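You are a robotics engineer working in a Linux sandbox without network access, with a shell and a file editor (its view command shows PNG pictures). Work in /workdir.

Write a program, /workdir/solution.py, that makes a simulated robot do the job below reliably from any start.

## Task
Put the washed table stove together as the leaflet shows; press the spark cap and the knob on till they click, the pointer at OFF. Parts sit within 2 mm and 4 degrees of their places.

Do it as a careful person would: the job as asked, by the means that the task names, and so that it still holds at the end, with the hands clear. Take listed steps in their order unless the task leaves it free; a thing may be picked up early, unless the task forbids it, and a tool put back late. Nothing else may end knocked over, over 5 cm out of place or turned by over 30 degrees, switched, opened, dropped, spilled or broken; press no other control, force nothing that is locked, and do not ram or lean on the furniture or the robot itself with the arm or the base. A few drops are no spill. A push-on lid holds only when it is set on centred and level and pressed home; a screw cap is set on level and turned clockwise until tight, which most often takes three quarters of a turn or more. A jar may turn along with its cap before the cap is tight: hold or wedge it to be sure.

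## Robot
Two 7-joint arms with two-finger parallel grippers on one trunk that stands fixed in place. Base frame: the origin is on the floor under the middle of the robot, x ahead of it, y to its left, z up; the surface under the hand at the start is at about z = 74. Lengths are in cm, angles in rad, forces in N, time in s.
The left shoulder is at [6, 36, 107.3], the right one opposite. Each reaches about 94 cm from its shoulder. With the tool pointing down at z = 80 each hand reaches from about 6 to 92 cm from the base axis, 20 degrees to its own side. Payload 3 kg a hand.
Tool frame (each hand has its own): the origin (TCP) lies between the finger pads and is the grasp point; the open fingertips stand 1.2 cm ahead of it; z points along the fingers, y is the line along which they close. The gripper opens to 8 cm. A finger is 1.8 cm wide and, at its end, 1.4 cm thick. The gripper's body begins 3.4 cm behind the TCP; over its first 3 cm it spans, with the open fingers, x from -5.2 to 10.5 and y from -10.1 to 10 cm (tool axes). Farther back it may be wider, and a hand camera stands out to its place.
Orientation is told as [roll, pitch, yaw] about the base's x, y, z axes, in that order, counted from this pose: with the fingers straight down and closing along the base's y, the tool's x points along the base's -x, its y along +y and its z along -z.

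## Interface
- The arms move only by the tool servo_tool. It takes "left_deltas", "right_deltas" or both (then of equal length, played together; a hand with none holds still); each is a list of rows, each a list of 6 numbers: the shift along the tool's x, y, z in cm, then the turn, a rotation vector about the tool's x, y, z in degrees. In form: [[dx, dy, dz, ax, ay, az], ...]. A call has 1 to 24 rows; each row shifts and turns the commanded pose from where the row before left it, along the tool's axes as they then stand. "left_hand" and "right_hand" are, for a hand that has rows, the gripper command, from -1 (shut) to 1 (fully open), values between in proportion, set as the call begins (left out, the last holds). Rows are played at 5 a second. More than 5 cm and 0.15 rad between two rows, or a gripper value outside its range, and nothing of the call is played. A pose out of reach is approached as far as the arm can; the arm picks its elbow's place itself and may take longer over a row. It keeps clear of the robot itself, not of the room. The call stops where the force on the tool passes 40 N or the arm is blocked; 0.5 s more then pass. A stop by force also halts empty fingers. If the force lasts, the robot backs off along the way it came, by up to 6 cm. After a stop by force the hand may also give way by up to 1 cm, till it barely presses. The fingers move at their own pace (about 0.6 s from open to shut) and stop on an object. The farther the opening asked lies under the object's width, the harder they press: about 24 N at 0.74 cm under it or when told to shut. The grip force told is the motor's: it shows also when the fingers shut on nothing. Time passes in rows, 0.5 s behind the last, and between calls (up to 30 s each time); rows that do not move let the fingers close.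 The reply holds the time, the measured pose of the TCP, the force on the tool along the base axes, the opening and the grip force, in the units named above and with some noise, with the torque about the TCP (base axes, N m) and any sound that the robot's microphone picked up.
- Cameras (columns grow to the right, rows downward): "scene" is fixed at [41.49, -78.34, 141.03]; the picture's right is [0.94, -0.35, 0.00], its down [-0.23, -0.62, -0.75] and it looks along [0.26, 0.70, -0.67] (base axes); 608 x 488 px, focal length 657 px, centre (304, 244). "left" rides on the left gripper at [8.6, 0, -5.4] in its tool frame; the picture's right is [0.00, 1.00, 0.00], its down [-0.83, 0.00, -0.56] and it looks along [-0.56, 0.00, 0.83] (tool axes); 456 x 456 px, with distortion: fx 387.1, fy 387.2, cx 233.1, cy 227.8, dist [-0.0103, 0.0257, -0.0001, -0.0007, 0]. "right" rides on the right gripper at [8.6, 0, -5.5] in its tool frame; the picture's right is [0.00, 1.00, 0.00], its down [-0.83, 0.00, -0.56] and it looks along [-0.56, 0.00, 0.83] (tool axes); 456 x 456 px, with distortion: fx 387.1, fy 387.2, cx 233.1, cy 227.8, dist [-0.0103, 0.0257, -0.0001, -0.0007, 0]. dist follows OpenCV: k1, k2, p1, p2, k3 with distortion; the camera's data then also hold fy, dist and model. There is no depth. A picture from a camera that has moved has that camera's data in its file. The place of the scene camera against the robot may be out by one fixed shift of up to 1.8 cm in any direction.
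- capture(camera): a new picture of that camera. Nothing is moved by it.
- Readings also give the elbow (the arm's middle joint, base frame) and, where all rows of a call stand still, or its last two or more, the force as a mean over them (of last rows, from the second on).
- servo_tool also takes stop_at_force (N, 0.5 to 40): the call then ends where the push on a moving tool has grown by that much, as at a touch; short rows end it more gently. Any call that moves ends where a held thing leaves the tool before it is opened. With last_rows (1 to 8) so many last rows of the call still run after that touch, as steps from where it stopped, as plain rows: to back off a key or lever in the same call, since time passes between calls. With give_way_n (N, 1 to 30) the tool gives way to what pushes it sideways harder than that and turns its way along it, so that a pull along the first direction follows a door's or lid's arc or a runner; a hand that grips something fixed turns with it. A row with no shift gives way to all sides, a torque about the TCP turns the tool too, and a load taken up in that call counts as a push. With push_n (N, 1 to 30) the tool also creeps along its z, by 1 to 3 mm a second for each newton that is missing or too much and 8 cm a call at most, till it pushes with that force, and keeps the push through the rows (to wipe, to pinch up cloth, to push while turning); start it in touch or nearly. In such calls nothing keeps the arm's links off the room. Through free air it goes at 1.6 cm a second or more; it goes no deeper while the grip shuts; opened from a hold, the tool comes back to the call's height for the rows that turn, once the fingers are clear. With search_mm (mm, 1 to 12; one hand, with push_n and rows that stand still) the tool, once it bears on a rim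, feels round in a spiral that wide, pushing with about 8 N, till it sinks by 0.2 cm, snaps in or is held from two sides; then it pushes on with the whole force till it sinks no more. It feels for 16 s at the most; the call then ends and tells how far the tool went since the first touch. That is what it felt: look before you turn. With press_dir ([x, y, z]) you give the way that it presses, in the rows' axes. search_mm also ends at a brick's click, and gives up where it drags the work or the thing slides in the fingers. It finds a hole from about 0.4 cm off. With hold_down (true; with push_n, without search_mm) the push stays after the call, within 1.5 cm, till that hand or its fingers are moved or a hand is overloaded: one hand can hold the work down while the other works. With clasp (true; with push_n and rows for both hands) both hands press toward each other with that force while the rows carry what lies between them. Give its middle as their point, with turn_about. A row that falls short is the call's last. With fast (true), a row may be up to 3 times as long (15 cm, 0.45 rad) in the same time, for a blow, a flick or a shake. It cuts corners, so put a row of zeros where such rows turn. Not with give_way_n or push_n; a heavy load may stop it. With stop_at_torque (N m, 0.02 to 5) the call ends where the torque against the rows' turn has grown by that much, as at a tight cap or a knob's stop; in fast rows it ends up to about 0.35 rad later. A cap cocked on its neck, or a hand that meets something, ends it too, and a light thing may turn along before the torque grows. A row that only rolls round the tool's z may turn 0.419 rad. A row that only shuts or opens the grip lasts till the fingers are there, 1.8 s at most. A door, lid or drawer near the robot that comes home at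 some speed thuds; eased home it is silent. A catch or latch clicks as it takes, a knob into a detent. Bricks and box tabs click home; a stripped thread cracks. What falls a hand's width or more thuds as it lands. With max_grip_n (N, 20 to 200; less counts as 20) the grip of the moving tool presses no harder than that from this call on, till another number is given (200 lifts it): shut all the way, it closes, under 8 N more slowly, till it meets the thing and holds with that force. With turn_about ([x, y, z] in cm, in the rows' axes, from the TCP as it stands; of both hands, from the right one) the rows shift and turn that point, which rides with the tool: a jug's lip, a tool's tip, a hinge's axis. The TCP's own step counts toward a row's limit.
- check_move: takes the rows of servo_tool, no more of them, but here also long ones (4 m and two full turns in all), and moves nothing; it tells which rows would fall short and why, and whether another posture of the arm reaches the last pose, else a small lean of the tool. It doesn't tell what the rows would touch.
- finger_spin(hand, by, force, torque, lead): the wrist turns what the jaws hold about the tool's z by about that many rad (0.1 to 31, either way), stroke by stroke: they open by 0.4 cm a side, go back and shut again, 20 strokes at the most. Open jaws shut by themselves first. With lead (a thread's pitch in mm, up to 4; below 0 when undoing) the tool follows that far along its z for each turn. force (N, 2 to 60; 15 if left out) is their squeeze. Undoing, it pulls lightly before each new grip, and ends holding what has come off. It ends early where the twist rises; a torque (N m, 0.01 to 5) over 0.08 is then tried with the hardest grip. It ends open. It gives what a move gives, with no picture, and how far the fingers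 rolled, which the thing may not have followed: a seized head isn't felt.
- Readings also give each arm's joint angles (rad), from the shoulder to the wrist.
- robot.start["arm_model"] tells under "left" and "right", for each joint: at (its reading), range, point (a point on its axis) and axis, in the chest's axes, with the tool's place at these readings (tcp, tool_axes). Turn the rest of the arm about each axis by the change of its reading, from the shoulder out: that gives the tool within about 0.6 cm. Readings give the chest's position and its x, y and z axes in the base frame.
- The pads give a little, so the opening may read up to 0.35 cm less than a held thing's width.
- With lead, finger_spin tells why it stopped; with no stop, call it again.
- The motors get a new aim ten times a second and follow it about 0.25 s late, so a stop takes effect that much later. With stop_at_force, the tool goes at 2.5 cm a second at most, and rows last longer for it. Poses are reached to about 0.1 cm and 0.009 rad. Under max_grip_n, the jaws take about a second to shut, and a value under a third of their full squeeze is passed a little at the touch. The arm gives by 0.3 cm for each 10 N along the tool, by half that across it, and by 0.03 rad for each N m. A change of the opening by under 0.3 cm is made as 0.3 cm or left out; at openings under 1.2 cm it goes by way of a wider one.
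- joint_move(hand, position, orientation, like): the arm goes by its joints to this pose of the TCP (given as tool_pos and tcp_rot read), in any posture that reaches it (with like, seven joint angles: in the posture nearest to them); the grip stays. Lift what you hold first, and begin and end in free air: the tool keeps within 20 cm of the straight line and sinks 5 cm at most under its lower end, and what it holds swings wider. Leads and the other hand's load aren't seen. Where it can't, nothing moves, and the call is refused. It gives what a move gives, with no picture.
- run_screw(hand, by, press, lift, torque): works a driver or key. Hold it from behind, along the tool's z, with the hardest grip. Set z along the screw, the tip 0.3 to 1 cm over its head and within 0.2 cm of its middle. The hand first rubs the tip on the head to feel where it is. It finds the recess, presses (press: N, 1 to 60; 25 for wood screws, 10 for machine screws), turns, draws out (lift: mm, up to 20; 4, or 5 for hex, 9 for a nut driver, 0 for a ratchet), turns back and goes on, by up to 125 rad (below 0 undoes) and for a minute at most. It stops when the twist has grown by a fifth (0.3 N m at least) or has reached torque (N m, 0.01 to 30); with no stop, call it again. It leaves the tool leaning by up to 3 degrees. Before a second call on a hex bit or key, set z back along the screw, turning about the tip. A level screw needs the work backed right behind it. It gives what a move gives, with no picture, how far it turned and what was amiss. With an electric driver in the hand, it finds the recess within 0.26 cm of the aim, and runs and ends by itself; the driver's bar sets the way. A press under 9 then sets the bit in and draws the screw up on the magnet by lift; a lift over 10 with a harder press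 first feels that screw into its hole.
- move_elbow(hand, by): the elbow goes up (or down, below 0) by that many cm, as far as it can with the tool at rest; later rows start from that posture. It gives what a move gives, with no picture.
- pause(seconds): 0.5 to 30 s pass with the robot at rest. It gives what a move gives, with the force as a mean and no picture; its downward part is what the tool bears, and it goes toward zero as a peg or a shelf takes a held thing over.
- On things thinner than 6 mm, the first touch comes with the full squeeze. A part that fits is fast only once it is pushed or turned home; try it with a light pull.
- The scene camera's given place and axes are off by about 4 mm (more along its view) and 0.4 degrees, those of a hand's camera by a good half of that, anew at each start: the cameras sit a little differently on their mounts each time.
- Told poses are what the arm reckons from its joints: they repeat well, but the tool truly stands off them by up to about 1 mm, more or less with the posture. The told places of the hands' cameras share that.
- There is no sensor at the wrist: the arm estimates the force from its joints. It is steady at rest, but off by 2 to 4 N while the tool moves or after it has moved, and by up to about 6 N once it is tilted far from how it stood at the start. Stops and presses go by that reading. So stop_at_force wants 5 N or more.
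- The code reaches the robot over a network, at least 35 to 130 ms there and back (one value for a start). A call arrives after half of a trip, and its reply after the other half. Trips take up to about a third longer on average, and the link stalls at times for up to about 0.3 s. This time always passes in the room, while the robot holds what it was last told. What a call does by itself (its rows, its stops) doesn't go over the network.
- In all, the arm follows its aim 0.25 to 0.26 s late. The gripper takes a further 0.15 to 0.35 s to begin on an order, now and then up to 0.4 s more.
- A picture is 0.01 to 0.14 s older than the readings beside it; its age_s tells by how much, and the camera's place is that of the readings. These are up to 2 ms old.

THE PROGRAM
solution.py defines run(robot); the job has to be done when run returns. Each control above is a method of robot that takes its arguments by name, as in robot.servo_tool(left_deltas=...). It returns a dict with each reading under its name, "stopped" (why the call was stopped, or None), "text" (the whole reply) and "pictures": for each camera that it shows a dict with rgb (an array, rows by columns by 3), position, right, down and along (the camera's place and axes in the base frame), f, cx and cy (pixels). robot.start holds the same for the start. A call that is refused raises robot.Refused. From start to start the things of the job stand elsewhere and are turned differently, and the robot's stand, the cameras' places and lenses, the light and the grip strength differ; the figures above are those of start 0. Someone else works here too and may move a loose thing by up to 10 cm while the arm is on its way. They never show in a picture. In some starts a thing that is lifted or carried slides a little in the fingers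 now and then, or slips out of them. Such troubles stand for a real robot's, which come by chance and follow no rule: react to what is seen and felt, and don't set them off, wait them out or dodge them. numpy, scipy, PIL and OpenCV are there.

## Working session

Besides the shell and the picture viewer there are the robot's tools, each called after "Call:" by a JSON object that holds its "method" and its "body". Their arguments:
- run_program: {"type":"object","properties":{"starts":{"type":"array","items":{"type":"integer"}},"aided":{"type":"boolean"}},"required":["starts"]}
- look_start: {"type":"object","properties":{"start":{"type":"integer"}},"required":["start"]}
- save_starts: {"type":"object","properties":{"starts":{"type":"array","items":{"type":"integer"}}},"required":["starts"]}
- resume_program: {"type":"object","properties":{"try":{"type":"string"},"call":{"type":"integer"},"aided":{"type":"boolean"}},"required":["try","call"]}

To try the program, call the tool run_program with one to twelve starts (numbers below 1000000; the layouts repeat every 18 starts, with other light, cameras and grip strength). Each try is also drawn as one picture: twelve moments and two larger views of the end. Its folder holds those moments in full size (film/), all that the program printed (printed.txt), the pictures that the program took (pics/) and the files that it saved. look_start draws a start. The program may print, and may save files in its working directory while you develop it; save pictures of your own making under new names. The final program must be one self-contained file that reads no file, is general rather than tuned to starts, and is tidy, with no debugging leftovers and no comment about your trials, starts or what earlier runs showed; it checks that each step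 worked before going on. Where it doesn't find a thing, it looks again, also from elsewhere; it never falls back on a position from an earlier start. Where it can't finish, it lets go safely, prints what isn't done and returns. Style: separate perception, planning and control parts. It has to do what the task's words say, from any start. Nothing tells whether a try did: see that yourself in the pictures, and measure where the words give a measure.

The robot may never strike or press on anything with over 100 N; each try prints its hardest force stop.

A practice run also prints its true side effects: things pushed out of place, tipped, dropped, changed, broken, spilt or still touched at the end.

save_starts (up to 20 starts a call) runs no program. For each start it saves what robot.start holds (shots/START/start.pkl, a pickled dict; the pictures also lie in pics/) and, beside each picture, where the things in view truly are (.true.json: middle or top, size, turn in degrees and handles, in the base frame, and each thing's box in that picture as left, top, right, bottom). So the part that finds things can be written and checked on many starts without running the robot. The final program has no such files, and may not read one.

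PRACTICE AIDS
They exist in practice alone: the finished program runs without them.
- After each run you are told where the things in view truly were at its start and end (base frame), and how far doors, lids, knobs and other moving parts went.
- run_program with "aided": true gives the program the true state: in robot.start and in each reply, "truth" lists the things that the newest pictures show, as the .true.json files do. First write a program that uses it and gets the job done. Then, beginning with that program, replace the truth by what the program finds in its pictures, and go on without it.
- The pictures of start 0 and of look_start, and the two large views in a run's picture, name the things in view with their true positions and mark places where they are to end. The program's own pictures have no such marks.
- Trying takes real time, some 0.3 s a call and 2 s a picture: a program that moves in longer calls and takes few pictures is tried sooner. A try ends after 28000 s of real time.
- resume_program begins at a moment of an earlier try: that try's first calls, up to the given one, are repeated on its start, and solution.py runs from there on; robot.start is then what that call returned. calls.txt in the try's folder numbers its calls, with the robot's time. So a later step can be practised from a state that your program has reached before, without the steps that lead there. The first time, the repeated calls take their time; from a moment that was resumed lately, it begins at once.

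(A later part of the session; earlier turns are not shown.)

```bash
cd /workdir; cat src/a_geometry.py src/b_things.py
```

```text
"""Puts the table stove together with two arms, guided by the hand cameras.

The file has four parts: shapes, perception, planning and control.
Lengths are in cm. A pose is a 4 x 4 matrix; a part's origin is the middle of its foot.
"""
import copy
import functools
import itertools
from dataclasses import dataclass

import cv2
import numpy as np
from scipy.optimize import least_squares
from scipy.spatial.transform import Rotation

# ======================================================================================
# Shapes
# ======================================================================================

UP = np.array([0.0, 0.0, 1.0])
YAWS = np.arange(24) * np.pi / 12


def pose_of(position=(0, 0, 0), turn=(0, 0, 0)):
    """A pose from a position and a rotation vector or matrix."""
    pose = np.eye(4)
    turn = np.asarray(turn, float)
    pose[:3, :3] = turn if turn.ndim == 2 else cv2.Rodrigues(turn)[0]
    pose[:3, 3] = position
    return pose


def spin(angle):
    return pose_of(turn=(0, 0, angle))


def shifted(pose, shift):
    moved = pose.copy()
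    moved[:3, 3] += shift
    return moved


def raised(pose, height):
    return shifted(pose, (0, 0, height))


def nudged(pose, change):
    """The pose shifted and turned about its own origin, along its parent's axes."""
    return pose_of(pose[:3, 3] + change[:3], cv2.Rodrigues(change[3:6])[0] @ pose[:3, :3])


def inverse(pose):
    return pose_of(-pose[:3, 3] @ pose[:3, :3], pose[:3, :3].T)


def carry(pose, points):
    return np.asarray(points, float) @ pose[:3, :3].T + pose[:3, 3]


def turn_between(start, end):
    """The rotation vector, in the parent's axes, that turns one pose into the other."""
    return Rotation.from_matrix(end[:3, :3] @ start[:3, :3].T).as_rotvec()


def heading(pose):
    return np.arctan2(pose[1, 0], pose[0, 0])


def tilt_of(pose):
    return np.arccos(np.clip(pose[2, 2], -1, 1))


def is_tipped(pose):
    return tilt_of(pose) > 0.5


def is_near(pose, other, distance, angle):
    return np.linalg.norm((pose - other)[:3, 3]) < distance and np.linalg.norm(turn_between(pose, other)) < angle


def wrapped(angle, period=2 * np.pi):
    return (angle + period / 2) % period - period / 2


def unit(vectors):
    return vectors / np.maximum(np.linalg.norm(vectors, axis=-1, keepdims=True), 1e-9)


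def circle(radius, height, count):
    angles = np.arange(count) * 2 * np.pi / count
    return np.stack([radius * np.cos(angles), radius * np.sin(angles), np.full(count, height)], 1)


class Shape:
    """A rigid thing made of turned pieces and boxes, with the edges that pictures show of it."""

    def __init__(self):
        self.points, self.tangents = np.zeros((0, 3)), np.zeros((0, 3))
        self.bands = np.zeros((0, 6))  # axis x, y; then radius and height at either end
        self.columns = []
        self.boxes = []

    def _add(self, points, tangents):
        self.points = np.vstack([self.points, points])
        self.tangents = np.vstack([self.tangents, tangents])

    def turned(self, profile, edges, at=(0, 0)):
        """Adds a turned piece; edges lists the profile's corners that show as circles."""
        for index in edges:
            radius, height = profile[index]
            ring = circle(radius, height, int(24 + 12 * radius))
            self._add(ring + [*at, 0], np.cross(UP, ring) / radius)
        for low, high in zip(profile, profile[1:]):
            self.bands = np.vstack([self.bands, [*at, *low, *high]])
            if high[1] - low[1] > 0.6 and abs(high[0] - low[0]) < 0.15:
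                self.columns.append((*at, *low, *high))
        return self

    def line(self, start, end, spacing=0.35):
        start, end = np.array(start, float), np.array(end, float)
        count = max(1, int(np.linalg.norm(end - start) / spacing))
        points = start + (np.arange(count)[:, None] + 0.5) / count * (end - start)
        self._add(points, np.tile(unit(end - start), (count, 1)))
        return self

    def box(self, low, high, frame=np.eye(4), edges=""):
        """Adds a box; edges names the axes along which its edges show."""
        low, high = np.minimum(low, high), np.maximum(low, high)
        self.boxes.append((inverse(frame), low, high))
        for axis in ("xyz".index(letter) for letter in edges):
            for corner in itertools.product(*zip(low, high)):
                if corner[axis] == low[axis]:
                    end = np.where(np.arange(3) == axis, high, corner)
                    self.line(carry(frame, corner), carry(frame, end))
        return self

    def skin(self, spacing):
        """Points all over the shape's surface."""
        def steps(start, end):
            return np.linspace(start, end, int(np.linalg.norm(end - start) / spacing) + 2)

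        points = []
        for band in self.bands:
            for radius, height in steps(band[2:4], band[4:]):
                points.append(circle(radius, height, int(7 * radius / spacing) + 1) + [*band[:2], 0])
        for frame, low, high in self.boxes:
            grid = np.stack(np.meshgrid(*map(steps, low, high)), -1).reshape(-1, 3)
            points.append(carry(inverse(frame), grid[((grid == low) | (grid == high)).any(1)]))
        return np.vstack(points)

    def hides(self, points, eye):
        """Which of the points the shape hides from the eye, all in the shape's frame."""
        rays = unit(eye - points)
        hidden = np.zeros(len(points), bool)
        with np.errstate(divide="ignore", invalid="ignore"):
            if len(self.bands):
                hidden |= self._bands_hit(points, rays)
            for frame, low, high in self.boxes:
                start, way = carry(frame, points), rays @ frame[:3, :3].T
                first, second = (low - start) / way, (high - start) / way
                enter, leave = np.minimum(first, second).max(1), np.maximum(first, second).min(1)
                hidden |= leave > np.maximum(enter, 0) + 0.03
        return hidden

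    def _bands_hit(self, points, rays):
        ax, ay, r0, z0, r1, z1 = self.bands.T
        x, y, z = points[:, :1] - ax, points[:, 1:2] - ay, points[:, 2:]
        dx, dy, dz = rays[:, :1], rays[:, 1:2], rays[:, 2:]
        flat = z0 == z1
        t = (z0 - z) / dz
        radius = np.hypot(x + t * dx, y + t * dy)
        hit = flat & (t > 0.03) & ((radius - r0) * (radius - r1) < 0)
        slope = (r1 - r0) / np.where(flat, 1, z1 - z0)
        here, growth = r0 + slope * (z - z0), slope * dz
        a, b = dx ** 2 + dy ** 2 - growth ** 2, x * dx + y * dy - here * growth
        root = np.sqrt(b ** 2 - a * (x ** 2 + y ** 2 - here ** 2))
        for t in ((-b - root) / a, (-b + root) / a):
            hit |= ~flat & (t > 0.03) & ((z + t * dz - z0) * (z + t * dz - z1) < 0)
        return hit.any(1)

    def outline(self, eye):
        """The edge points that the eye sees and their directions, in the shape's frame."""
        points, tangents = [self.points], [self.tangents]
        for x, y, r0, z0, r1, z1 in self.columns:
            towards = eye[:2] - (x, y)
            distance = np.linalg.norm(towards)
            if distance < 1.5 * r0:
                continue
            count = int((z1 - z0) / 0.2)
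            share = (np.arange(count)[:, None] + 0.5) / count
            for side in (-1, 1):
                angle = np.arctan2(towards[1], towards[0]) + side * np.arccos(r0 / distance)
                ends = np.array([[x + (r + 0.002) * np.cos(angle), y + (r + 0.002) * np.sin(angle), z]
                                 for r, z in ((r0, z0), (r1, z1))])
                points.append(ends[0] + share * (ends[1] - ends[0]))
                tangents.append(np.tile(unit(ends[1] - ends[0]), (count, 1)))
        points, tangents = np.vstack(points), np.vstack(tangents)
        seen = ~self.hides(points, eye)
        return points[seen], tangents[seen]


# The stove's frame lies on its plate under the burner, with x pointing away from the controls.
TABLE = 74.0
PLATE_HEIGHT = 5.0
PLATE = np.array([(-15.7, -10.4), (9.2, 10.4)])
WORKTOP = np.array([(-24, -44), (30, 44)])
SOCKETS = tuple(itertools.product((-5.5, 5.5), repeat=2))
SPINDLE = (-11.8, -5.2)
SPARK_STEM = (-12.0, 5.8)
OFF = np.pi


def stove_shape():
    shape = Shape().box((*PLATE[0], -PLATE_HEIGHT), (*PLATE[1], -0.02))
    for place in SOCKETS:
        shape.turned([(0.9, 0), (0.9, 0.48), (0.7, 0.48), (0.55, 0.33), (0.55, 0)], [0, 1, 3, 4], place)
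    shape.turned([(2.3, 0), (2.3, 1.04), (2.15, 1.2), (1.79, 1.2), (1.64, 1.04), (1.64, 0)], range(6))
    shape.turned([(0.8, 0), (0.8, 0.54), (0.64, 0.7), (0.28, 0.7), (0.28, 1.93), (0.2, 2.0), (0, 2.0)],
                 [0, 1, 2, 3, 5], SPINDLE)
    return shape.turned([(0.4, 0), (0.4, 1.1), (0.31, 1.2), (0, 1.2)], [0, 1, 2], SPARK_STEM)


def lies_in(area, place):
    return bool(np.all((area[0] < place[:2]) & (place[:2] < area[1])))


def support_shape():
    shape = Shape().turned([(7.39, 1.9), (8.18, 1.9), (8.18, 2.7), (7.39, 2.7), (7.39, 1.9)], range(4))
    for quarter in range(4):
        arm = spin(np.pi / 4 + quarter * np.pi / 2)
        shape.box((3.0, -0.3, 5.1), (8.2, 0.3, 6.08), arm, "xyz")
        shape.box((7.37, -0.31, 2.7), (8.2, 0.31, 5.1), arm, "z")
        shape.turned([(0.3, 0), (0.4, 0.1), (0.4, 1.9)], [], carry(arm, (7.78, 0, 0))[:2])
    return shape


def bare_knob_shape():
    return Shape().turned([(0, 1.2), (0.36, 1.2), (0.36, 0), (2.01, 0), (1.95, 1.94), (1.79, 2.15), (0, 2.15)], [2, 3, 5])


def knob_shape():
    """Its white pointer runs along x."""
    shape = bare_knob_shape()
    for side in (-0.17, 0.17):
        shape.line((0.2, side, 2.18), (2.0, side, 2.18), 0.15).line((2.0, side, 0.52), (2.0, side, 2.18), 0.15)
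    return shape.box((0.2, -0.17, 0.52), (2.0, 0.17, 2.18))


def leaflet_shape():
    """A card that leans back over its flat base; its frame lies under the middle of its front edge."""
    sheet = pose_of(turn=(0, 0.288, 0))
    shape = Shape().box((0, -21, 0), (12.9, 21, 0.2)).box((0.02, -21, 0), (0.22, 21, 30.6), sheet)
    for side in (-21, -20, -10, 0, 10, 20, 21):
        shape.line(*carry(sheet, [(0, side, 0.65), (0, side, 27.45)]), spacing=1.0)
    for height in (0.65, 10.1, 18.8, 27.45):
        shape.line(*carry(sheet, [(0, -20, height), (0, 20, height)]), spacing=1.0)
    return shape


STOVE = stove_shape()
BARE_KNOB = bare_knob_shape()
LEAFLET = leaflet_shape()
# In the leaflet's frame: the wall may begin right behind it, with a window sill to the left.
WALL = 12.9
SILL = Shape().box((8.2, 0, 21), (8.9, 65, 27)).box((8.9, 0, 21), (WALL, 65, 21.5))


@dataclass(frozen=True)
class Grip:
    """How a part is taken. Parts wider than the jaws are held from inside, by spreading."""
    tip: float           # height of the fingertips over the part's foot
    ready: float         # the opening before it is taken
    width: float         # the opening that reads while it is held
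    free: float          # the opening that lets it go
    offset: float = 0.0  # distance of the grasp from the part's axis, along the closing line
    leans: bool = True   # whether the part keeps its attitude in a leaning hand

    @property
    def inside(self):
        return self.ready < self.width

    @property
    def hold(self):
        return self.width + 1.6 if self.inside else 0.0

    def holds_at(self, opening):
        return abs(opening - self.width) < min(0.4, 0.6 * self.width)


@dataclass(frozen=True, eq=False)
class Part:
    name: str
    shape: Shape
    radius: float
    height: float
    colour: str
    face: tuple          # radius and height of a circle on its top face
    rims: tuple          # radii and heights of the circles by which it is found
    grip: Grip
    seat: tuple          # the place of its foot in the stove's frame
    entry: float         # how far over its seat it meets what takes it
    fall: float = 0.0    # how far over its seat the fingers have to let it go
    period: float = 0.0  # the turn after which it looks the same; 0 if it is round
    clicks: bool = False
    tilts: tuple = ()    # the tilts at which it can come to lie after a fall

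    def shape_at(self, pose):
        """Its shape as far as it is known in that pose: a tipped knob's pointer may lie anywhere."""
        return BARE_KNOB if self is KNOB and is_tipped(pose) else self.shape

    def middle(self, pose):
        return carry(pose, self.height / 2 * UP)

    def lowest(self, pose):
        """The height of its lowest point in that pose."""
        radii, heights = self.shape.bands[:, 2:].reshape(-1, 2).T
        return pose[2, 3] + (heights * pose[2, 2] - radii * np.sin(tilt_of(pose))).min()

    def lying(self, tilt):
        """Its pose when it lies at that tilt with its middle over the origin."""
        pose = pose_of(turn=(0, tilt, 0)) @ pose_of((0, 0, -self.height / 2))
        return raised(pose, -self.lowest(pose))

    @property
    def touch(self):
        """The radius and height at which fingertips can rest on it."""
        return self.face if self.radius > 2.5 and self is not BODY else (0.0, self.height)

    @property
    def home(self):
        """Its pose in the stove's frame when it is fitted."""
        return pose_of(self.seat, (0, 0, OFF if self is KNOB else 0))


DISH = Part(
    "spill dish",
    Shape().turned([(2.38, 0), (6.58, 0), (6.58, 1.37), (6.28, 1.37), (6.28, 0.25), (2.38, 0.25), (2.38, 0)],
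                   range(6)),
    6.6, 1.37, "blue", (4.3, 0.25), ((6.58, 1.37), (6.58, 0), (2.38, 0.25)),
    Grip(tip=0.6, ready=2.4, width=0.23, free=1.5, offset=6.43, leans=False), (0, 0, 0), 1.2)
BODY = Part(
    "burner body",
    Shape().turned([(1.56, 0), (1.56, 1.1), (4.18, 1.1), (4.18, 1.62), (2.69, 1.62), (2.69, 1.92), (2.54, 2.07),
                    (2.35, 2.07), (2.35, 1.62), (1.3, 1.62), (1.3, 2.92), (0.97, 2.92), (0.85, 2.8), (0.85, 0)],
                   range(2, 13)),
    4.2, 2.92, "grey", (3.4, 1.62), ((4.18, 1.62), (2.6, 2.0), (1.3, 2.92), (0.85, 2.85)),
    Grip(tip=2.2, ready=4.5, width=2.5, free=3.6), (0, 0, 0.1), 1.1)
SMALL_CROWN = Part(
    "small crown",
    Shape().turned([(0, 0), (0.65, 0), (0.77, 0.12), (0.77, 1.0), (1.65, 1.0), (1.65, 2.0), (0.98, 2.0), (0.87, 1.9),
                    (0.87, 1.3), (0, 1.3)], [1, 3, 4, 5, 6, 7, 8]),
    1.65, 2.0, "brass", (1.3, 2.0), ((1.65, 2.0), (1.65, 1.0), (0.9, 1.95)),
    Grip(tip=0.85, ready=5.4, width=3.22, free=4.4), (0, 0, 2.0), 1.0, tilts=(np.pi / 4, np.pi / 2, np.pi))
DISC = Part(
    "flame disc",
    Shape().turned([(0, 0), (0.8, 0), (0.8, 0.62), (1.89, 0.62), (1.89, 1.12), (1.0, 1.19), (0, 1.22)], [1, 2, 3, 4]),
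    1.9, 1.22, "black", (1.1, 1.2), ((1.89, 1.11), (1.89, 0.63)),
    Grip(tip=0.3, ready=5.8, width=3.69, free=4.9), (0, 0, 3.4), 0.6, tilts=(np.pi,))
LARGE_CROWN = Part(
    "large crown",
    Shape().turned([(2.78, 0), (4.18, 0), (4.18, 1.5), (2.88, 1.5), (2.78, 1.4), (2.78, 0)], range(5)),
    4.2, 1.5, "brass", (3.5, 1.5), ((4.18, 1.5), (4.18, 0), (2.82, 1.45)),
    Grip(tip=1.0, ready=1.3, width=2.85, free=1.9, leans=False), (0, 0, 1.7), 0.1, fall=2.05)
RING = Part(
    "flame ring",
    Shape().turned([(2.38, 0), (2.7, 0), (2.7, 0.62), (4.4, 0.62), (4.4, 0.97), (2.37, 1.12), (2.38, 0)], [0, 3, 4, 5]),
    4.4, 1.12, "black", (3.3, 1.1), ((4.4, 0.97), (4.4, 0.63), (2.38, 1.12)),
    Grip(tip=0.7, ready=0.7, width=1.9, free=0.9, leans=False), (0, 0, 2.58), 0.3, fall=1.45)
SUPPORT = Part(
    "pan support", support_shape(),
    8.2, 6.08, "black", (7.8, 2.7), ((7.39, 2.7), (8.18, 2.7), (8.18, 1.9), (7.39, 1.9)),
    Grip(tip=4.9, ready=2.0, width=3.5, free=2.2), (0, 0, 0), 0.5, period=np.pi / 2)
BEZEL = Part(
    "bezel",
    Shape().turned([(0.88, 0), (2.62, 0), (2.6, 0.43), (2.4, 0.63), (0.88, 0.63), (0.88, 0)], range(5)),
    2.6, 0.63, "chrome", (1.6, 0.63), ((2.6, 0.43), (2.6, 0), (2.4, 0.63), (0.87, 0.63)),
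    Grip(tip=0.14, ready=7.0, width=5.04, free=6.3), (*SPINDLE, 0), 0.7)
CAP = Part(
    "spark cap",
    Shape().turned([(0, 0.9), (0.48, 0.9), (0.48, 0), (1.1, 0), (1.1, 1.4), (0.9, 1.6), (0, 1.6)], range(2, 6)),
    1.1, 1.6, "red", (0.5, 1.6), ((1.1, 1.4), (1.1, 0)),
    Grip(tip=0.6, ready=4.4, width=2.11, free=3.4), (*SPARK_STEM, 0.3), 0.9, clicks=True,
    tilts=(np.pi / 2, np.pi))
KNOB = Part(
    "knob", knob_shape(),
    2.0, 2.15, "black", (1.2, 2.15), ((1.87, 2.05), (2.0, 0)),
    Grip(tip=0.7, ready=6.0, width=3.9, free=5.1), (*SPINDLE, 0.8), 1.2, period=2 * np.pi, clicks=True,
    tilts=(np.pi / 2, np.pi))

LEAFLET_ORDER = (DISH, BODY, SMALL_CROWN, DISC, LARGE_CROWN, RING, SUPPORT, BEZEL, CAP, KNOB)
RESTS_ON = {SMALL_CROWN: BODY, DISC: SMALL_CROWN, LARGE_CROWN: BODY, RING: LARGE_CROWN}
```

```bash
cd /workdir; cat src/c_perception.py
```

```text
# ======================================================================================
# Perception
# ======================================================================================

# How far a fit may stray from its first guess: three shifts, then three turns.
SLIDING = np.array([0.5, 0.5, 0, 0, 0, 0.1])
LOOSE = np.array([0.5, 0.5, 0.5, 0.1, 0.1, 0.1])
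BORNE_OUT = 0.4
HUES = {"red": (1, -1, 0), "brass": (0.3, 0.7, -1), "black": (-1 / 3, -1 / 3, -1 / 3)}


def camera_pose(data):
    left, _, right = np.linalg.svd(np.array([data["right"], data["down"], data["along"]], float).T)
    return pose_of(data["position"], left @ right)


def sample(image, pixels):
    """The image's values at pixel positions of any array shape."""
    flat = np.asarray(pixels, np.float32).reshape(-1, 2)
    rows = np.vstack([flat, np.zeros((-len(flat) % 512, 2), np.float32)]).reshape(-1, 512, 2)
    values = cv2.remap(image, rows, None, cv2.INTER_LINEAR, borderMode=cv2.BORDER_CONSTANT)
    return values.reshape(-1, *image.shape[2:])[:len(flat)].reshape(*pixels.shape[:-1], *image.shape[2:])


def edge_field(tones, faint):
    """For each pixel, the doubled angle of the edge through it, as a vector no longer than 1."""
    gx, gy = (cv2.Scharr(tones, -1, *order, scale=1 / 16) for order in ((1, 0), (0, 1)))
    xx, yy, xy = (gx * gx).sum(2), (gy * gy).sum(2), (gx * gy).sum(2)
    return np.dstack([xx - yy, 2 * xy]) / (xx + yy + faint ** 2)[..., None]


class Picture:
    """A hand camera's picture, with the pose of the hand that took it."""

    def __init__(self, data, tool, opening, mount_error):
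        self.lens = np.array([[data["f"], 0, data["cx"]], [0, data.get("fy", data["f"]), data["cy"]]])
        self.distortion = data.get("dist", np.zeros(5))
        self.tool, self.told = tool, camera_pose(data)
        self.camera = self.told @ mount_error
        levels = data["rgb"].astype(np.float32) + 25
        self.tones, self.light = (cv2.GaussianBlur(image, (0, 0), 0.7) for image in (np.log(levels), levels ** 1.5))
        self.open_view = self._beside_fingers(opening)
        self.field = edge_field(self.tones, 0.08) * self.open_view[..., None]

    def _beside_fingers(self, opening):
        mask = np.zeros(self.tones.shape[:2], np.float32)
        mask[4:-4, 4:-4] = 1
        for side in (-1, 1):
            for levels in (((1.3, 0, 1.45), (-0.9, 0, 1.7)), ((-0.9, 0, 1.7), (-3.0, 0.8, 2.7))):
                corners = [(x, side * (opening / 2 + y), z) for z, *span in levels for y in span for x in (-1, 1)]
                hull = cv2.convexHull(self.project(carry(self.tool, corners)).astype(np.int32))
                cv2.fillConvexPoly(mask, hull, 0)
        return cv2.erode(mask, np.ones((5, 5), np.uint8))

    def within(self, frame):
        """The same picture with its poses told in another frame."""
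        view = copy.copy(self)
        view.camera, view.tool = inverse(frame) @ self.camera, inverse(frame) @ self.tool
        return view

    @property
    def eye(self):
        return self.camera[:3, 3]

    def project(self, points, camera=None):
        local = carry(inverse(self.camera if camera is None else camera), points)
        depth = np.maximum(local[..., 2], 1e-3)
        x, y = np.clip(local[..., 0] / depth, -3, 3), np.clip(local[..., 1] / depth, -3, 3)
        k1, k2, p1, p2, k3 = self.distortion
        r2 = x * x + y * y
        radial = 1 + r2 * (k1 + r2 * (k2 + r2 * k3))
        return np.stack([x * radial + 2 * p1 * x * y + p2 * (r2 + 2 * x * x),
                         y * radial + 2 * p2 * x * y + p1 * (r2 + 2 * y * y), np.ones_like(x)], -1) @ self.lens.T

    def normals(self, points, tangents):
        """Where edge points show, and the direction across the edge there."""
        pixels = self.project(points)
        along = unit(self.project(points + 0.01 * tangents) - pixels)
        return pixels, along[..., ::-1] * (1, -1)

    def shows(self, points, others=()):
        """Which of the points are in view and hidden neither by the fingers nor by the others."""
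        seen = sample(self.open_view, self.project(points)) > 0.99
        for shape, pose in others:
            if seen.any():
                seen[seen] = ~shape.hides(carry(inverse(pose), points[seen]), carry(inverse(pose), self.eye))
        return seen

    def outline(self, shape, pose, others=()):
        """The shape's edge points in view and their directions, in the shape's frame."""
        points, tangents = shape.outline(carry(inverse(pose), self.eye))
        seen = self.shows(carry(pose, points), others)
        return points[seen], tangents[seen]

    def nearest_edges(self, pixels, normals, reach):
        """For each pixel, how far along its normal an edge lies, and how clear that edge is."""
        steps = np.arange(-reach - 1, reach + 1.01, 0.5)
        along = normals[:, ::-1] * (1, -1)
        profile = sum(sample(self.light, (pixels + aside * along)[:, None] + steps[:, None] * normals[:, None])
                      for aside in (-1, 0, 1))
        profile /= 1.5 * profile.mean(1, keepdims=True) + 1
        slope = np.linalg.norm(profile[:, 2:] - profile[:, :-2], axis=-1)
        before, middle, after, steps = slope[:, :-2], slope[:, 1:-1], slope[:, 2:], steps[2:-2]
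        merit = (middle >= before) * (middle > after) * np.sqrt(middle) * np.exp(-1.4 * (steps / reach) ** 2)
        best = np.arange(len(pixels)), merit.argmax(1)
        bend = np.minimum(before[best] - 2 * middle[best] + after[best], -1e-6)
        offsets = steps[best[1]] + np.clip(0.25 * (before[best] - after[best]) / bend, -0.25, 0.25)
        return offsets, np.clip((middle[best] - 0.025) / 0.075, 0, 1) * (merit[best] > 0)


@dataclass
class Fit:
    pose: np.ndarray
    backing: float  # the share of the shape's edges in view that the pictures bear out
    count: int      # how many edge points were in view


def agreement(shape, poses, pictures, others=()):
    """How well the pictures' edges run along the shape's at each pose; the first decides what is in view."""
    poses, total, count = np.array(poses), np.zeros(len(poses)), 0
    for picture in pictures:
        points, tangents = picture.outline(shape, poses[0], others)
        count += len(points)
        for first in range(0, len(poses) if len(points) else 0, 64):
            batch = poses[first:first + 64]
            turns = batch[:, :3, :3].transpose(0, 2, 1)
            pixels, normals = picture.normals(points @ turns + batch[:, None, :3, 3], tangents @ turns)
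            field, nx, ny = sample(picture.field, pixels), normals[..., 0], normals[..., 1]
            total[first:first + 64] += (field[..., 0] * (nx * nx - ny * ny) + field[..., 1] * 2 * nx * ny).sum(1)
    return total / max(count, 1)


def edge_matches(shape, pose, pictures, others, reach):
    """Yields, picture by picture, edge points of the shape and the picture's edges nearest to them."""
    for picture in pictures:
        points, tangents = picture.outline(shape, pose, others)
        if len(points):
            pixels, normals = picture.normals(carry(pose, points), tangents @ pose[:3, :3].T)
            yield (picture, points, pixels, normals, *picture.nearest_edges(pixels, normals, reach))


def judge(shape, pose, pictures, others=()):
    votes = [np.zeros(0)]
    for picture, _, pixels, normals, offsets, clarity in edge_matches(shape, pose, pictures, others, 3):
        field = unit(sample(picture.field, pixels + offsets[:, None] * normals))
        aligned = field[:, 0] * (normals[:, 0] ** 2 - normals[:, 1] ** 2) + field[:, 1] * 2 * normals.prod(1)
        votes.append(np.sqrt(clarity) * np.clip(2 * aligned - 0.8, 0, 1) / (1 + offsets ** 4))
    votes = np.concatenate(votes)
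    return Fit(pose, votes.sum() / max(len(votes), 20), len(votes))


def fit(shape, guess, pictures, freedom, others=(), reaches=(4, 3, 2, 1.5), mount_freedom=np.zeros(6)):
    """Moves the shape onto the pictures' edges. With mount_freedom, the pictures' cameras move too."""
    spread = np.concatenate([freedom, mount_freedom])
    free, state = np.flatnonzero(spread), np.zeros(12)
    cameras = {picture: picture.camera for picture in pictures}

    def misses(trial):
        pose, mount = nudged(guess, trial[:6]), pose_of(trial[6:9], trial[9:])
        gaps = [((picture.project(carry(pose, points), cameras[picture] @ mount) - pixels) * normals).sum(1) - offsets
                for picture, points, pixels, normals, offsets, _ in matches]
        return np.concatenate(gaps)

    for reach in reaches:
        matches = list(edge_matches(shape, nudged(guess, state[:6]), pictures, others, reach))
        if not matches:
            break
        clarity = np.concatenate([match[-1] for match in matches])
        for _ in range(2):
            gaps = misses(state)
            slopes = np.stack([(misses(state + 1e-5 * np.eye(12)[i]) - gaps) / 1e-5 for i in free], 1)
            weighted = slopes.T * clarity / (1 + (gaps / (0.3 * reach)) ** 2)
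            stiffness = 1 / spread[free] ** 2
            state[free] -= np.linalg.solve(weighted @ slopes + np.diag(stiffness),
                                           weighted @ gaps + stiffness * state[free])
        for picture in pictures:
            picture.camera = cameras[picture] @ pose_of(state[6:9], state[9:])
    return judge(shape, nudged(guess, state[:6]), pictures, others)


def offsets_within(*spans):
    """A grid of pose changes, the null change first; each span is a half range and a step, or None."""
    axes = [np.arange(-span[0], span[0] + 1e-6, span[1]) if span else [0] for span in spans]
    return np.array([[0] * 6, *itertools.product(*axes, *[[0]] * (6 - len(spans)))], float)


def locate(shape, guess, pictures, changes, freedom, others=(), tries=3):
    """The best fit among those begun at the guess and at the most promising changes of it."""
    poses = [nudged(guess, change) for change in changes]
    scores, fits = agreement(shape, poses, pictures, others), []
    best = 0
    for _ in range(tries):
        fits.append(fit(shape, poses[best], pictures, freedom, others))
        near = np.linalg.norm((changes - changes[best]) * (1, 1, 1, 5, 5, 5), axis=1) < 0.25
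        scores[near] = -1
        best = scores.argmax()
    return max(fits, key=lambda found: found.backing)


def calibrate(pictures, guess):
    """The stove's fit and the error in the camera's told place on the hand, from several views."""
    spread = np.array([0.5, 0.5, 0.02, 0.001, 0.001, 0.03, 0.25, 0.25, 0.4, 0.005, 0.005, 0.004])
    marks = np.array([(*place, 0.5) for place in (*SOCKETS, SPINDLE, SPARK_STEM, (0, 0))])
    sightings = []
    for picture in pictures:
        changes = offsets_within((1.35, 0.135), (1.35, 0.135), (1.2, 0.3))
        seen = locate(STOVE, guess, [picture], changes, LOOSE * (1, 1, 1, 0.1, 0.1, 0.3), tries=4)
        shown = picture.shows(carry(seen.pose, marks))
        sightings.append((picture, marks[shown], picture.project(carry(seen.pose, marks[shown]))))

    def misses(state):
        pose, mount = nudged(guess, state[:6]), pose_of(state[6:9], state[9:])
        gaps = [picture.project(carry(pose, points), picture.camera @ mount) - pixels
                for picture, points, pixels in sightings]
        return np.concatenate([np.concatenate(gaps).ravel(), state / spread])

    state = least_squares(misses, np.zeros(12), loss="soft_l1", x_scale=spread).x
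    for picture in pictures:
        picture.camera = picture.camera @ pose_of(state[6:9], state[9:])
    found = fit(STOVE, nudged(guess, state[:6]), pictures, spread[:6], (), (3, 2, 1.5, 1.5), spread[6:])
    return found, inverse(pictures[0].told) @ pictures[0].camera


class Plan:
    """A picture seen from straight above, in which level circles are searched."""
    CELL = 0.125

    def __init__(self, picture, low, high):
        self.picture, self.low, self.fields = picture, np.asarray(low, float), {}
        axes = [np.arange(start, end, self.CELL) for start, end in zip(low, high)]
        self.grid = np.stack(np.meshgrid(*axes), -1)

    def circle_scores(self, radius, height):
        """For each cell, how well a circle about it at that height is borne out."""
        level = round(height * 4) / 4
        if level not in self.fields:
            pixels = self.picture.project(np.dstack([self.grid, np.full(self.grid.shape[:2], level)]))
            seen = cv2.erode(sample(self.picture.open_view, pixels), np.ones((3, 3), np.uint8))
            self.fields[level] = edge_field(sample(self.picture.tones, pixels), 0.06) * seen[..., None]
        size = int(radius / self.CELL) + 3
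        y, x = np.mgrid[-size:size + 1, -size:size + 1]
        ring = np.exp(-0.5 * ((np.hypot(x, y) - radius / self.CELL) / 0.8) ** 2)
        kernels = ring / ring.sum() * np.array([np.cos(2 * np.arctan2(y, x)), np.sin(2 * np.arctan2(y, x))])
        return sum(cv2.filter2D(self.fields[level][..., i], -1, kernels[i], borderType=cv2.BORDER_CONSTANT)
                   for i in range(2))

    def blob_scores(self, hue, radius, height):
        """For each cell, how much more of the hue lies within the radius than around it."""
        pixels = self.picture.project(np.dstack([self.grid, np.full(self.grid.shape[:2], height)]))
        seen, amount = sample(self.picture.open_view, pixels), sample(self.picture.tones @ np.float32(hue), pixels)
        inner, outer = (cv2.GaussianBlur(amount * seen, (0, 0), size) / (cv2.GaussianBlur(seen, (0, 0), size) + 1e-3)
                        for size in np.array([0.55, 1.1]) * radius / self.CELL)
        return (inner - outer) * seen

    def peaks(self, scores, count, least):
        """The places and scores of the highest local maxima."""
        rows, columns = np.nonzero((scores >= cv2.dilate(scores, np.ones((9, 9), np.uint8))) & (scores > least))
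        order = np.argsort(-scores[rows, columns])[:count]
        return [(self.grid[rows[i], columns[i]], scores[rows[i], columns[i]]) for i in order]


def ground_in_view(picture, height, distance=62):
    """The corners of the level area that the picture shows from near enough."""
    across = np.linspace(-0.6, 0.6, 9)
    rays = unit(np.array([(u, v, 1) for u in across for v in across])) @ picture.camera[:3, :3].T
    lengths = np.minimum((picture.eye[2] - height) / np.maximum(-rays[:, 2], 1e-3), distance)
    ends = picture.eye[:2] + rays[:, :2] * lengths[:, None]
    return ends.min(0) - 1, ends.max(0) + 1


def find_stove(pictures, plate):
    """The stove, known by the square of its sockets; its controls face the robot."""
    guesses = []
    for picture in pictures:
        plan = Plan(picture, *ground_in_view(picture, plate))
        sockets = plan.circle_scores(0.9, plate + 0.25) + plan.circle_scores(0.55, plate + 0.25)
        places = [place for place, _ in plan.peaks(sockets, 14, 0.5)]
        for first, second in itertools.permutations(places, 2):
            side = second - first
            if abs(np.linalg.norm(side) - 11) < 0.6:
                middle = (first + second + side[::-1] * (-1, 1)) / 2
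                guesses.append(pose_of((*middle, plate), (0, 0, wrapped(np.arctan2(side[1], side[0]), np.pi / 2))))
    guesses.sort(key=lambda guess: -agreement(STOVE, [guess], pictures)[0])
    fits = [fit(STOVE, guess, [picture], SLIDING + (0, 0, 0.5, 0, 0, 0))
            for guess in guesses[:6] for picture in pictures]
    return max(fits, key=lambda found: found.backing * min(found.count, 250), default=None)


def find_leaflet(pictures, stove):
    """The leaflet, known by the lines between its panels; it stands behind the stove."""
    guess = stove @ pose_of((16, 0, -PLATE_HEIGHT))
    changes = offsets_within((7, 0.35), (21, 0.35))
    for _ in range(2):
        poses = [nudged(guess, change) for change in changes]
        guess = poses[agreement(LEAFLET, poses, pictures).argmax()]
        changes = offsets_within((0.9, 0.15), (0.6, 0.15), None, None, None, (0.09, 0.01))
    return judge(LEAFLET, guess, pictures)


def colour_fits(part, pose, picture):
    """Whether the part's top face has its colour, compared with what lies around it."""
    def tone(radius, height):
        points = carry(pose, circle(radius, height, 32))
        seen = picture.shows(points)
        values = sample(picture.tones, picture.project(points[seen])) if seen.sum() > 5 else np.zeros((1, 3))
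        return np.median(values, axis=0), np.percentile(values, 75, axis=0)

    red, green, blue = face = tone(*part.face)[0]
    darker = (tone(part.radius + 1.2, 0)[1] - face).mean()
    colour = ("red" if red - green > 0.55 and green - blue < 0.3 else
              "brass" if red - blue > 0.5 else
              "blue" if blue - red > 0.35 else "plain")
    if part.colour == "black":
        return colour in ("plain", "blue") and darker > 0.25
    return colour == part.colour or part.colour == "chrome" or (part.colour == "grey" and colour != "brass")


def pointer_of(pose, picture):
    """The knob's pose turned so that its x axis runs along the white pointer, and the pointer's contrast."""
    angles = np.radians(np.arange(0, 360, 0.5))
    spokes = np.stack([circle(radius, KNOB.height, len(angles)) for radius in np.linspace(0.8, 1.65, 8)])
    light = sample(picture.tones.mean(2), picture.project(carry(pose, spokes))).mean(0)
    stripe = light - np.maximum(np.roll(light, 40), np.roll(light, -40))
    peak = np.convolve(np.tile(stripe, 3), np.hanning(25), "same")[720:1440].argmax()
    near = (peak + np.arange(-30, 31)) % 720
    weights = np.maximum(light[near] - (light[peak] - 0.6 * max(stripe[peak], 0.01)), 0)
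    angle = angles[peak] + np.radians(0.5) * (np.arange(-30, 31) @ weights) / weights.sum()
    return pose @ spin(angle), stripe[peak]


def part_freedom(part, freedom):
    return freedom * (1, 1, 1, 1, 1, part.period > 0)


def with_pointer(part, found, picture, freedom, others=()):
    """The knob's fit made anew along its pointer; any other part's fit as it is."""
    if part is not KNOB:
        return found
    return fit(KNOB.shape, pointer_of(found.pose, picture)[0], [picture], freedom, others, (3, 2, 1.5))


def identify(part, place, picture, others):
    """The fit of the part standing about there, or None if the picture shows something else."""
    guess = pose_of(place)
    if not colour_fits(part, guess, picture):
        return None
    if part is SUPPORT:
        poses = [guess @ spin(angle) for angle in np.arange(0, part.period, 0.025)]
        guess = poses[agreement(part.shape, poses, [picture], others).argmax()]
    found = fit(part.shape, guess, [picture], part_freedom(part, SLIDING), others, (3, 2, 1.5))
    if part in (KNOB, DISC):
        as_knob = found if part is KNOB else fit(KNOB.shape, guess, [picture], SLIDING)
        if (pointer_of(as_knob.pose, picture)[1] > 0.25) != (part is KNOB):
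            return None
    return with_pointer(part, found, picture, SLIDING, others)


def overlap(part, pose, other, other_pose):
    return np.linalg.norm(pose[:2, 3] - other_pose[:2, 3]) < part.radius + other.radius - 1


def find_parts(parts, pictures, floor, others, known):
    """The poses of those parts that stand on a level floor, clear of the known ones."""
    claims = []
    for picture in pictures:
        plan = Plan(picture, *ground_in_view(picture, floor))
        for part in parts:
            scores = np.mean([plan.circle_scores(radius, floor + height) for radius, height in part.rims], axis=0)
            for place, _ in plan.peaks(scores, 6, 0.17):
                rim = circle(part.radius, floor + part.height / 2, 24) + (*place, 0)
                found = picture.shows(rim, others).mean() > 0.6 and identify(part, (*place, floor), picture, others)
                if found and found.backing > BORNE_OUT:
                    claims.append((part, found))
    # The plainest shapes also match pieces of the others, so they choose last.
    claims.sort(key=lambda claim: (claim[0] is BEZEL, claim[0] is DISC, -claim[1].backing))
    poses = {}
    for part, found in claims:
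        if part not in poses and not any(overlap(part, found.pose, *taken) for taken in {**known, **poses}.items()):
            poses[part] = found.pose
    return poses


def fit_fallen(part, place, picture, others):
    """The best fit among all the ways in which the part can lie about that place on the floor."""
    changes, fits = offsets_within((0.75, 0.15), (0.75, 0.15)), []
    for tilt in (0, *part.tilts):
        lying, level = part.lying(tilt), tilt in (0, np.pi)
        shape, starts = part.shape_at(lying), []
        for turn in YAWS[:1 if level else None]:
            poses = [nudged(pose_of(place, (0, 0, turn)) @ lying, change) for change in changes]
            scores = agreement(shape, poses, [picture], others)
            starts.append((scores.max(), poses[scores.argmax()]))
        for _, start in sorted(starts, key=lambda start: -start[0])[:3]:
            found = fit(shape, start, [picture], SLIDING * (1, 1, 1, 1, 1, 0 if level else 3), others)
            fits.append(found if tilt else identify(part, found.pose[:3, 3], picture, others))
    note("fallen", part.name, [(round(tilt_of(f.pose), 1), round(f.backing, 2), f.count) for f in fits if f])
    return max(filter(None, fits), key=lambda found: found.backing)


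def find_fallen(part, picture, floor, others, is_free):
    """The pose of a part that may have tipped over, found by its colour at a free place; or None."""
    plan = Plan(picture, *ground_in_view(picture, floor))
    middle = (part.radius + part.height / 2) / 2
    peaks = plan.peaks(plan.blob_scores(HUES[part.colour], part.radius, floor + middle), 30, 0.08)
    places = [np.array([*place, floor]) for place, _ in peaks]
    places = [place for place in places if is_free(place) and picture.shows(place[None] + middle * UP, others)[0]]
    fits = [fit_fallen(part, place, picture, others) for place in places[:3]]
    found = max(fits, key=lambda found: found.backing, default=None)
    return found.pose if found and found.backing > 0.5 else None


def sight_standing(part, guess, picture, others):
    """The part's pose in a near picture, if it stands within a finger's width of the guess."""
    turns = (0.06, 0.02) if part is SUPPORT else None
    changes = offsets_within((1.2, 0.15), (1.2, 0.15), None, None, None, turns)
    freedom = part_freedom(part, SLIDING + (0, 0, 0.04, 0, 0, 0))
    found = with_pointer(part, locate(part.shape, guess, [picture], changes, freedom, others), picture, freedom, others)
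    note("standing", part.name, found.pose[:3, 3], heading(found.pose), found.backing, found.count)
    return found.pose if found.backing > BORNE_OUT and colour_fits(part, found.pose, picture) else None


def sight_fallen(part, guess, picture, others):
    """The pose of a part that has had a fall, in a near picture; None if it does not lie about there."""
    found = fit_fallen(part, np.array([*part.middle(guess)[:2], part.lowest(guess)]), picture, others)
    return found.pose if found.backing > BORNE_OUT else None


def sight_held(part, guess, picture):
    """The held part's pose in the tool's frame, or None if the picture does not show it there."""
    view = picture.within(picture.tool)
    found = fit(part.shape, guess, [view], part_freedom(part, np.array([0.1, 0.06, 0.03, 0.015, 0.02, 0.02])))
    changes = offsets_within((0.9, 0.15), None, (0.75, 0.15), None, (0.3, 0.06))
    slid = locate(part.shape, guess, [view], changes, part_freedom(part, LOOSE * (1, 0.2, 1, 0.5, 1, 0.3)))
    note("held", part.name, found.pose[:3, 3], turn_between(guess, found.pose), found.backing, found.count,
         "slid", slid.pose[:3, 3], turn_between(guess, slid.pose), slid.backing)
    if slid.backing > found.backing + 0.07:
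        found = slid
    return found.pose if found.backing > 0.3 else None


def sight_stove(view, others):
    """The stove's fit in a near picture that is told in the frame where the stove is expected."""
    return locate(STOVE, np.eye(4), [view], offsets_within((0.4, 0.1), (0.4, 0.1)),
                  np.array([0.05, 0.05, 0.02, 0, 0, 0.003]), others, tries=2)


def is_perched(part, pose):
    """Whether the part lies on its seat's rim; one that is pressed on may stand higher until then."""
    return pose[2, 3] - part.seat[2] > (part.entry - 0.15 if part.clicks else 0.28) or tilt_of(pose) > 0.06


def sight_seated(part, view, others):
    """The part's pose in the stove's frame, if it lies on or close to its seat."""
    changes = offsets_within((1.0, 0.2), (1.0, 0.2), (0.6, 0.2), (0.09, 0.09), (0.09, 0.09)) + (0, 0, 0.5, 0, 0, 0)
    freedom = part_freedom(part, LOOSE)
    anyhow = with_pointer(part, locate(part.shape, part.home, [view], changes, freedom, others, 4), view, freedom, others)
    changes = offsets_within((0.3, 0.075), (0.3, 0.075), None, None, None, (0.06, 0.02) if part.period else None)
    freedom = part_freedom(part, np.array([0.2, 0.2, 0.01, 0.002, 0.002, 0.05]))
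    seated = with_pointer(part, locate(part.shape, part.home, [view], changes, freedom, others, 4), view, freedom, others)
    note("seated", part.name, seated.pose[:3, 3] - part.seat, heading(seated.pose), seated.backing, seated.count,
         "anyhow", anyhow.pose[:3, 3] - part.seat, tilt_of(anyhow.pose), anyhow.backing)
    proud = is_perched(part, anyhow.pose) or anyhow.pose[2, 3] > part.seat[2] + 0.28
    found = anyhow if proud and anyhow.backing > seated.backing + 0.07 else seated
    return found.pose if found.backing > BORNE_OUT else None
```

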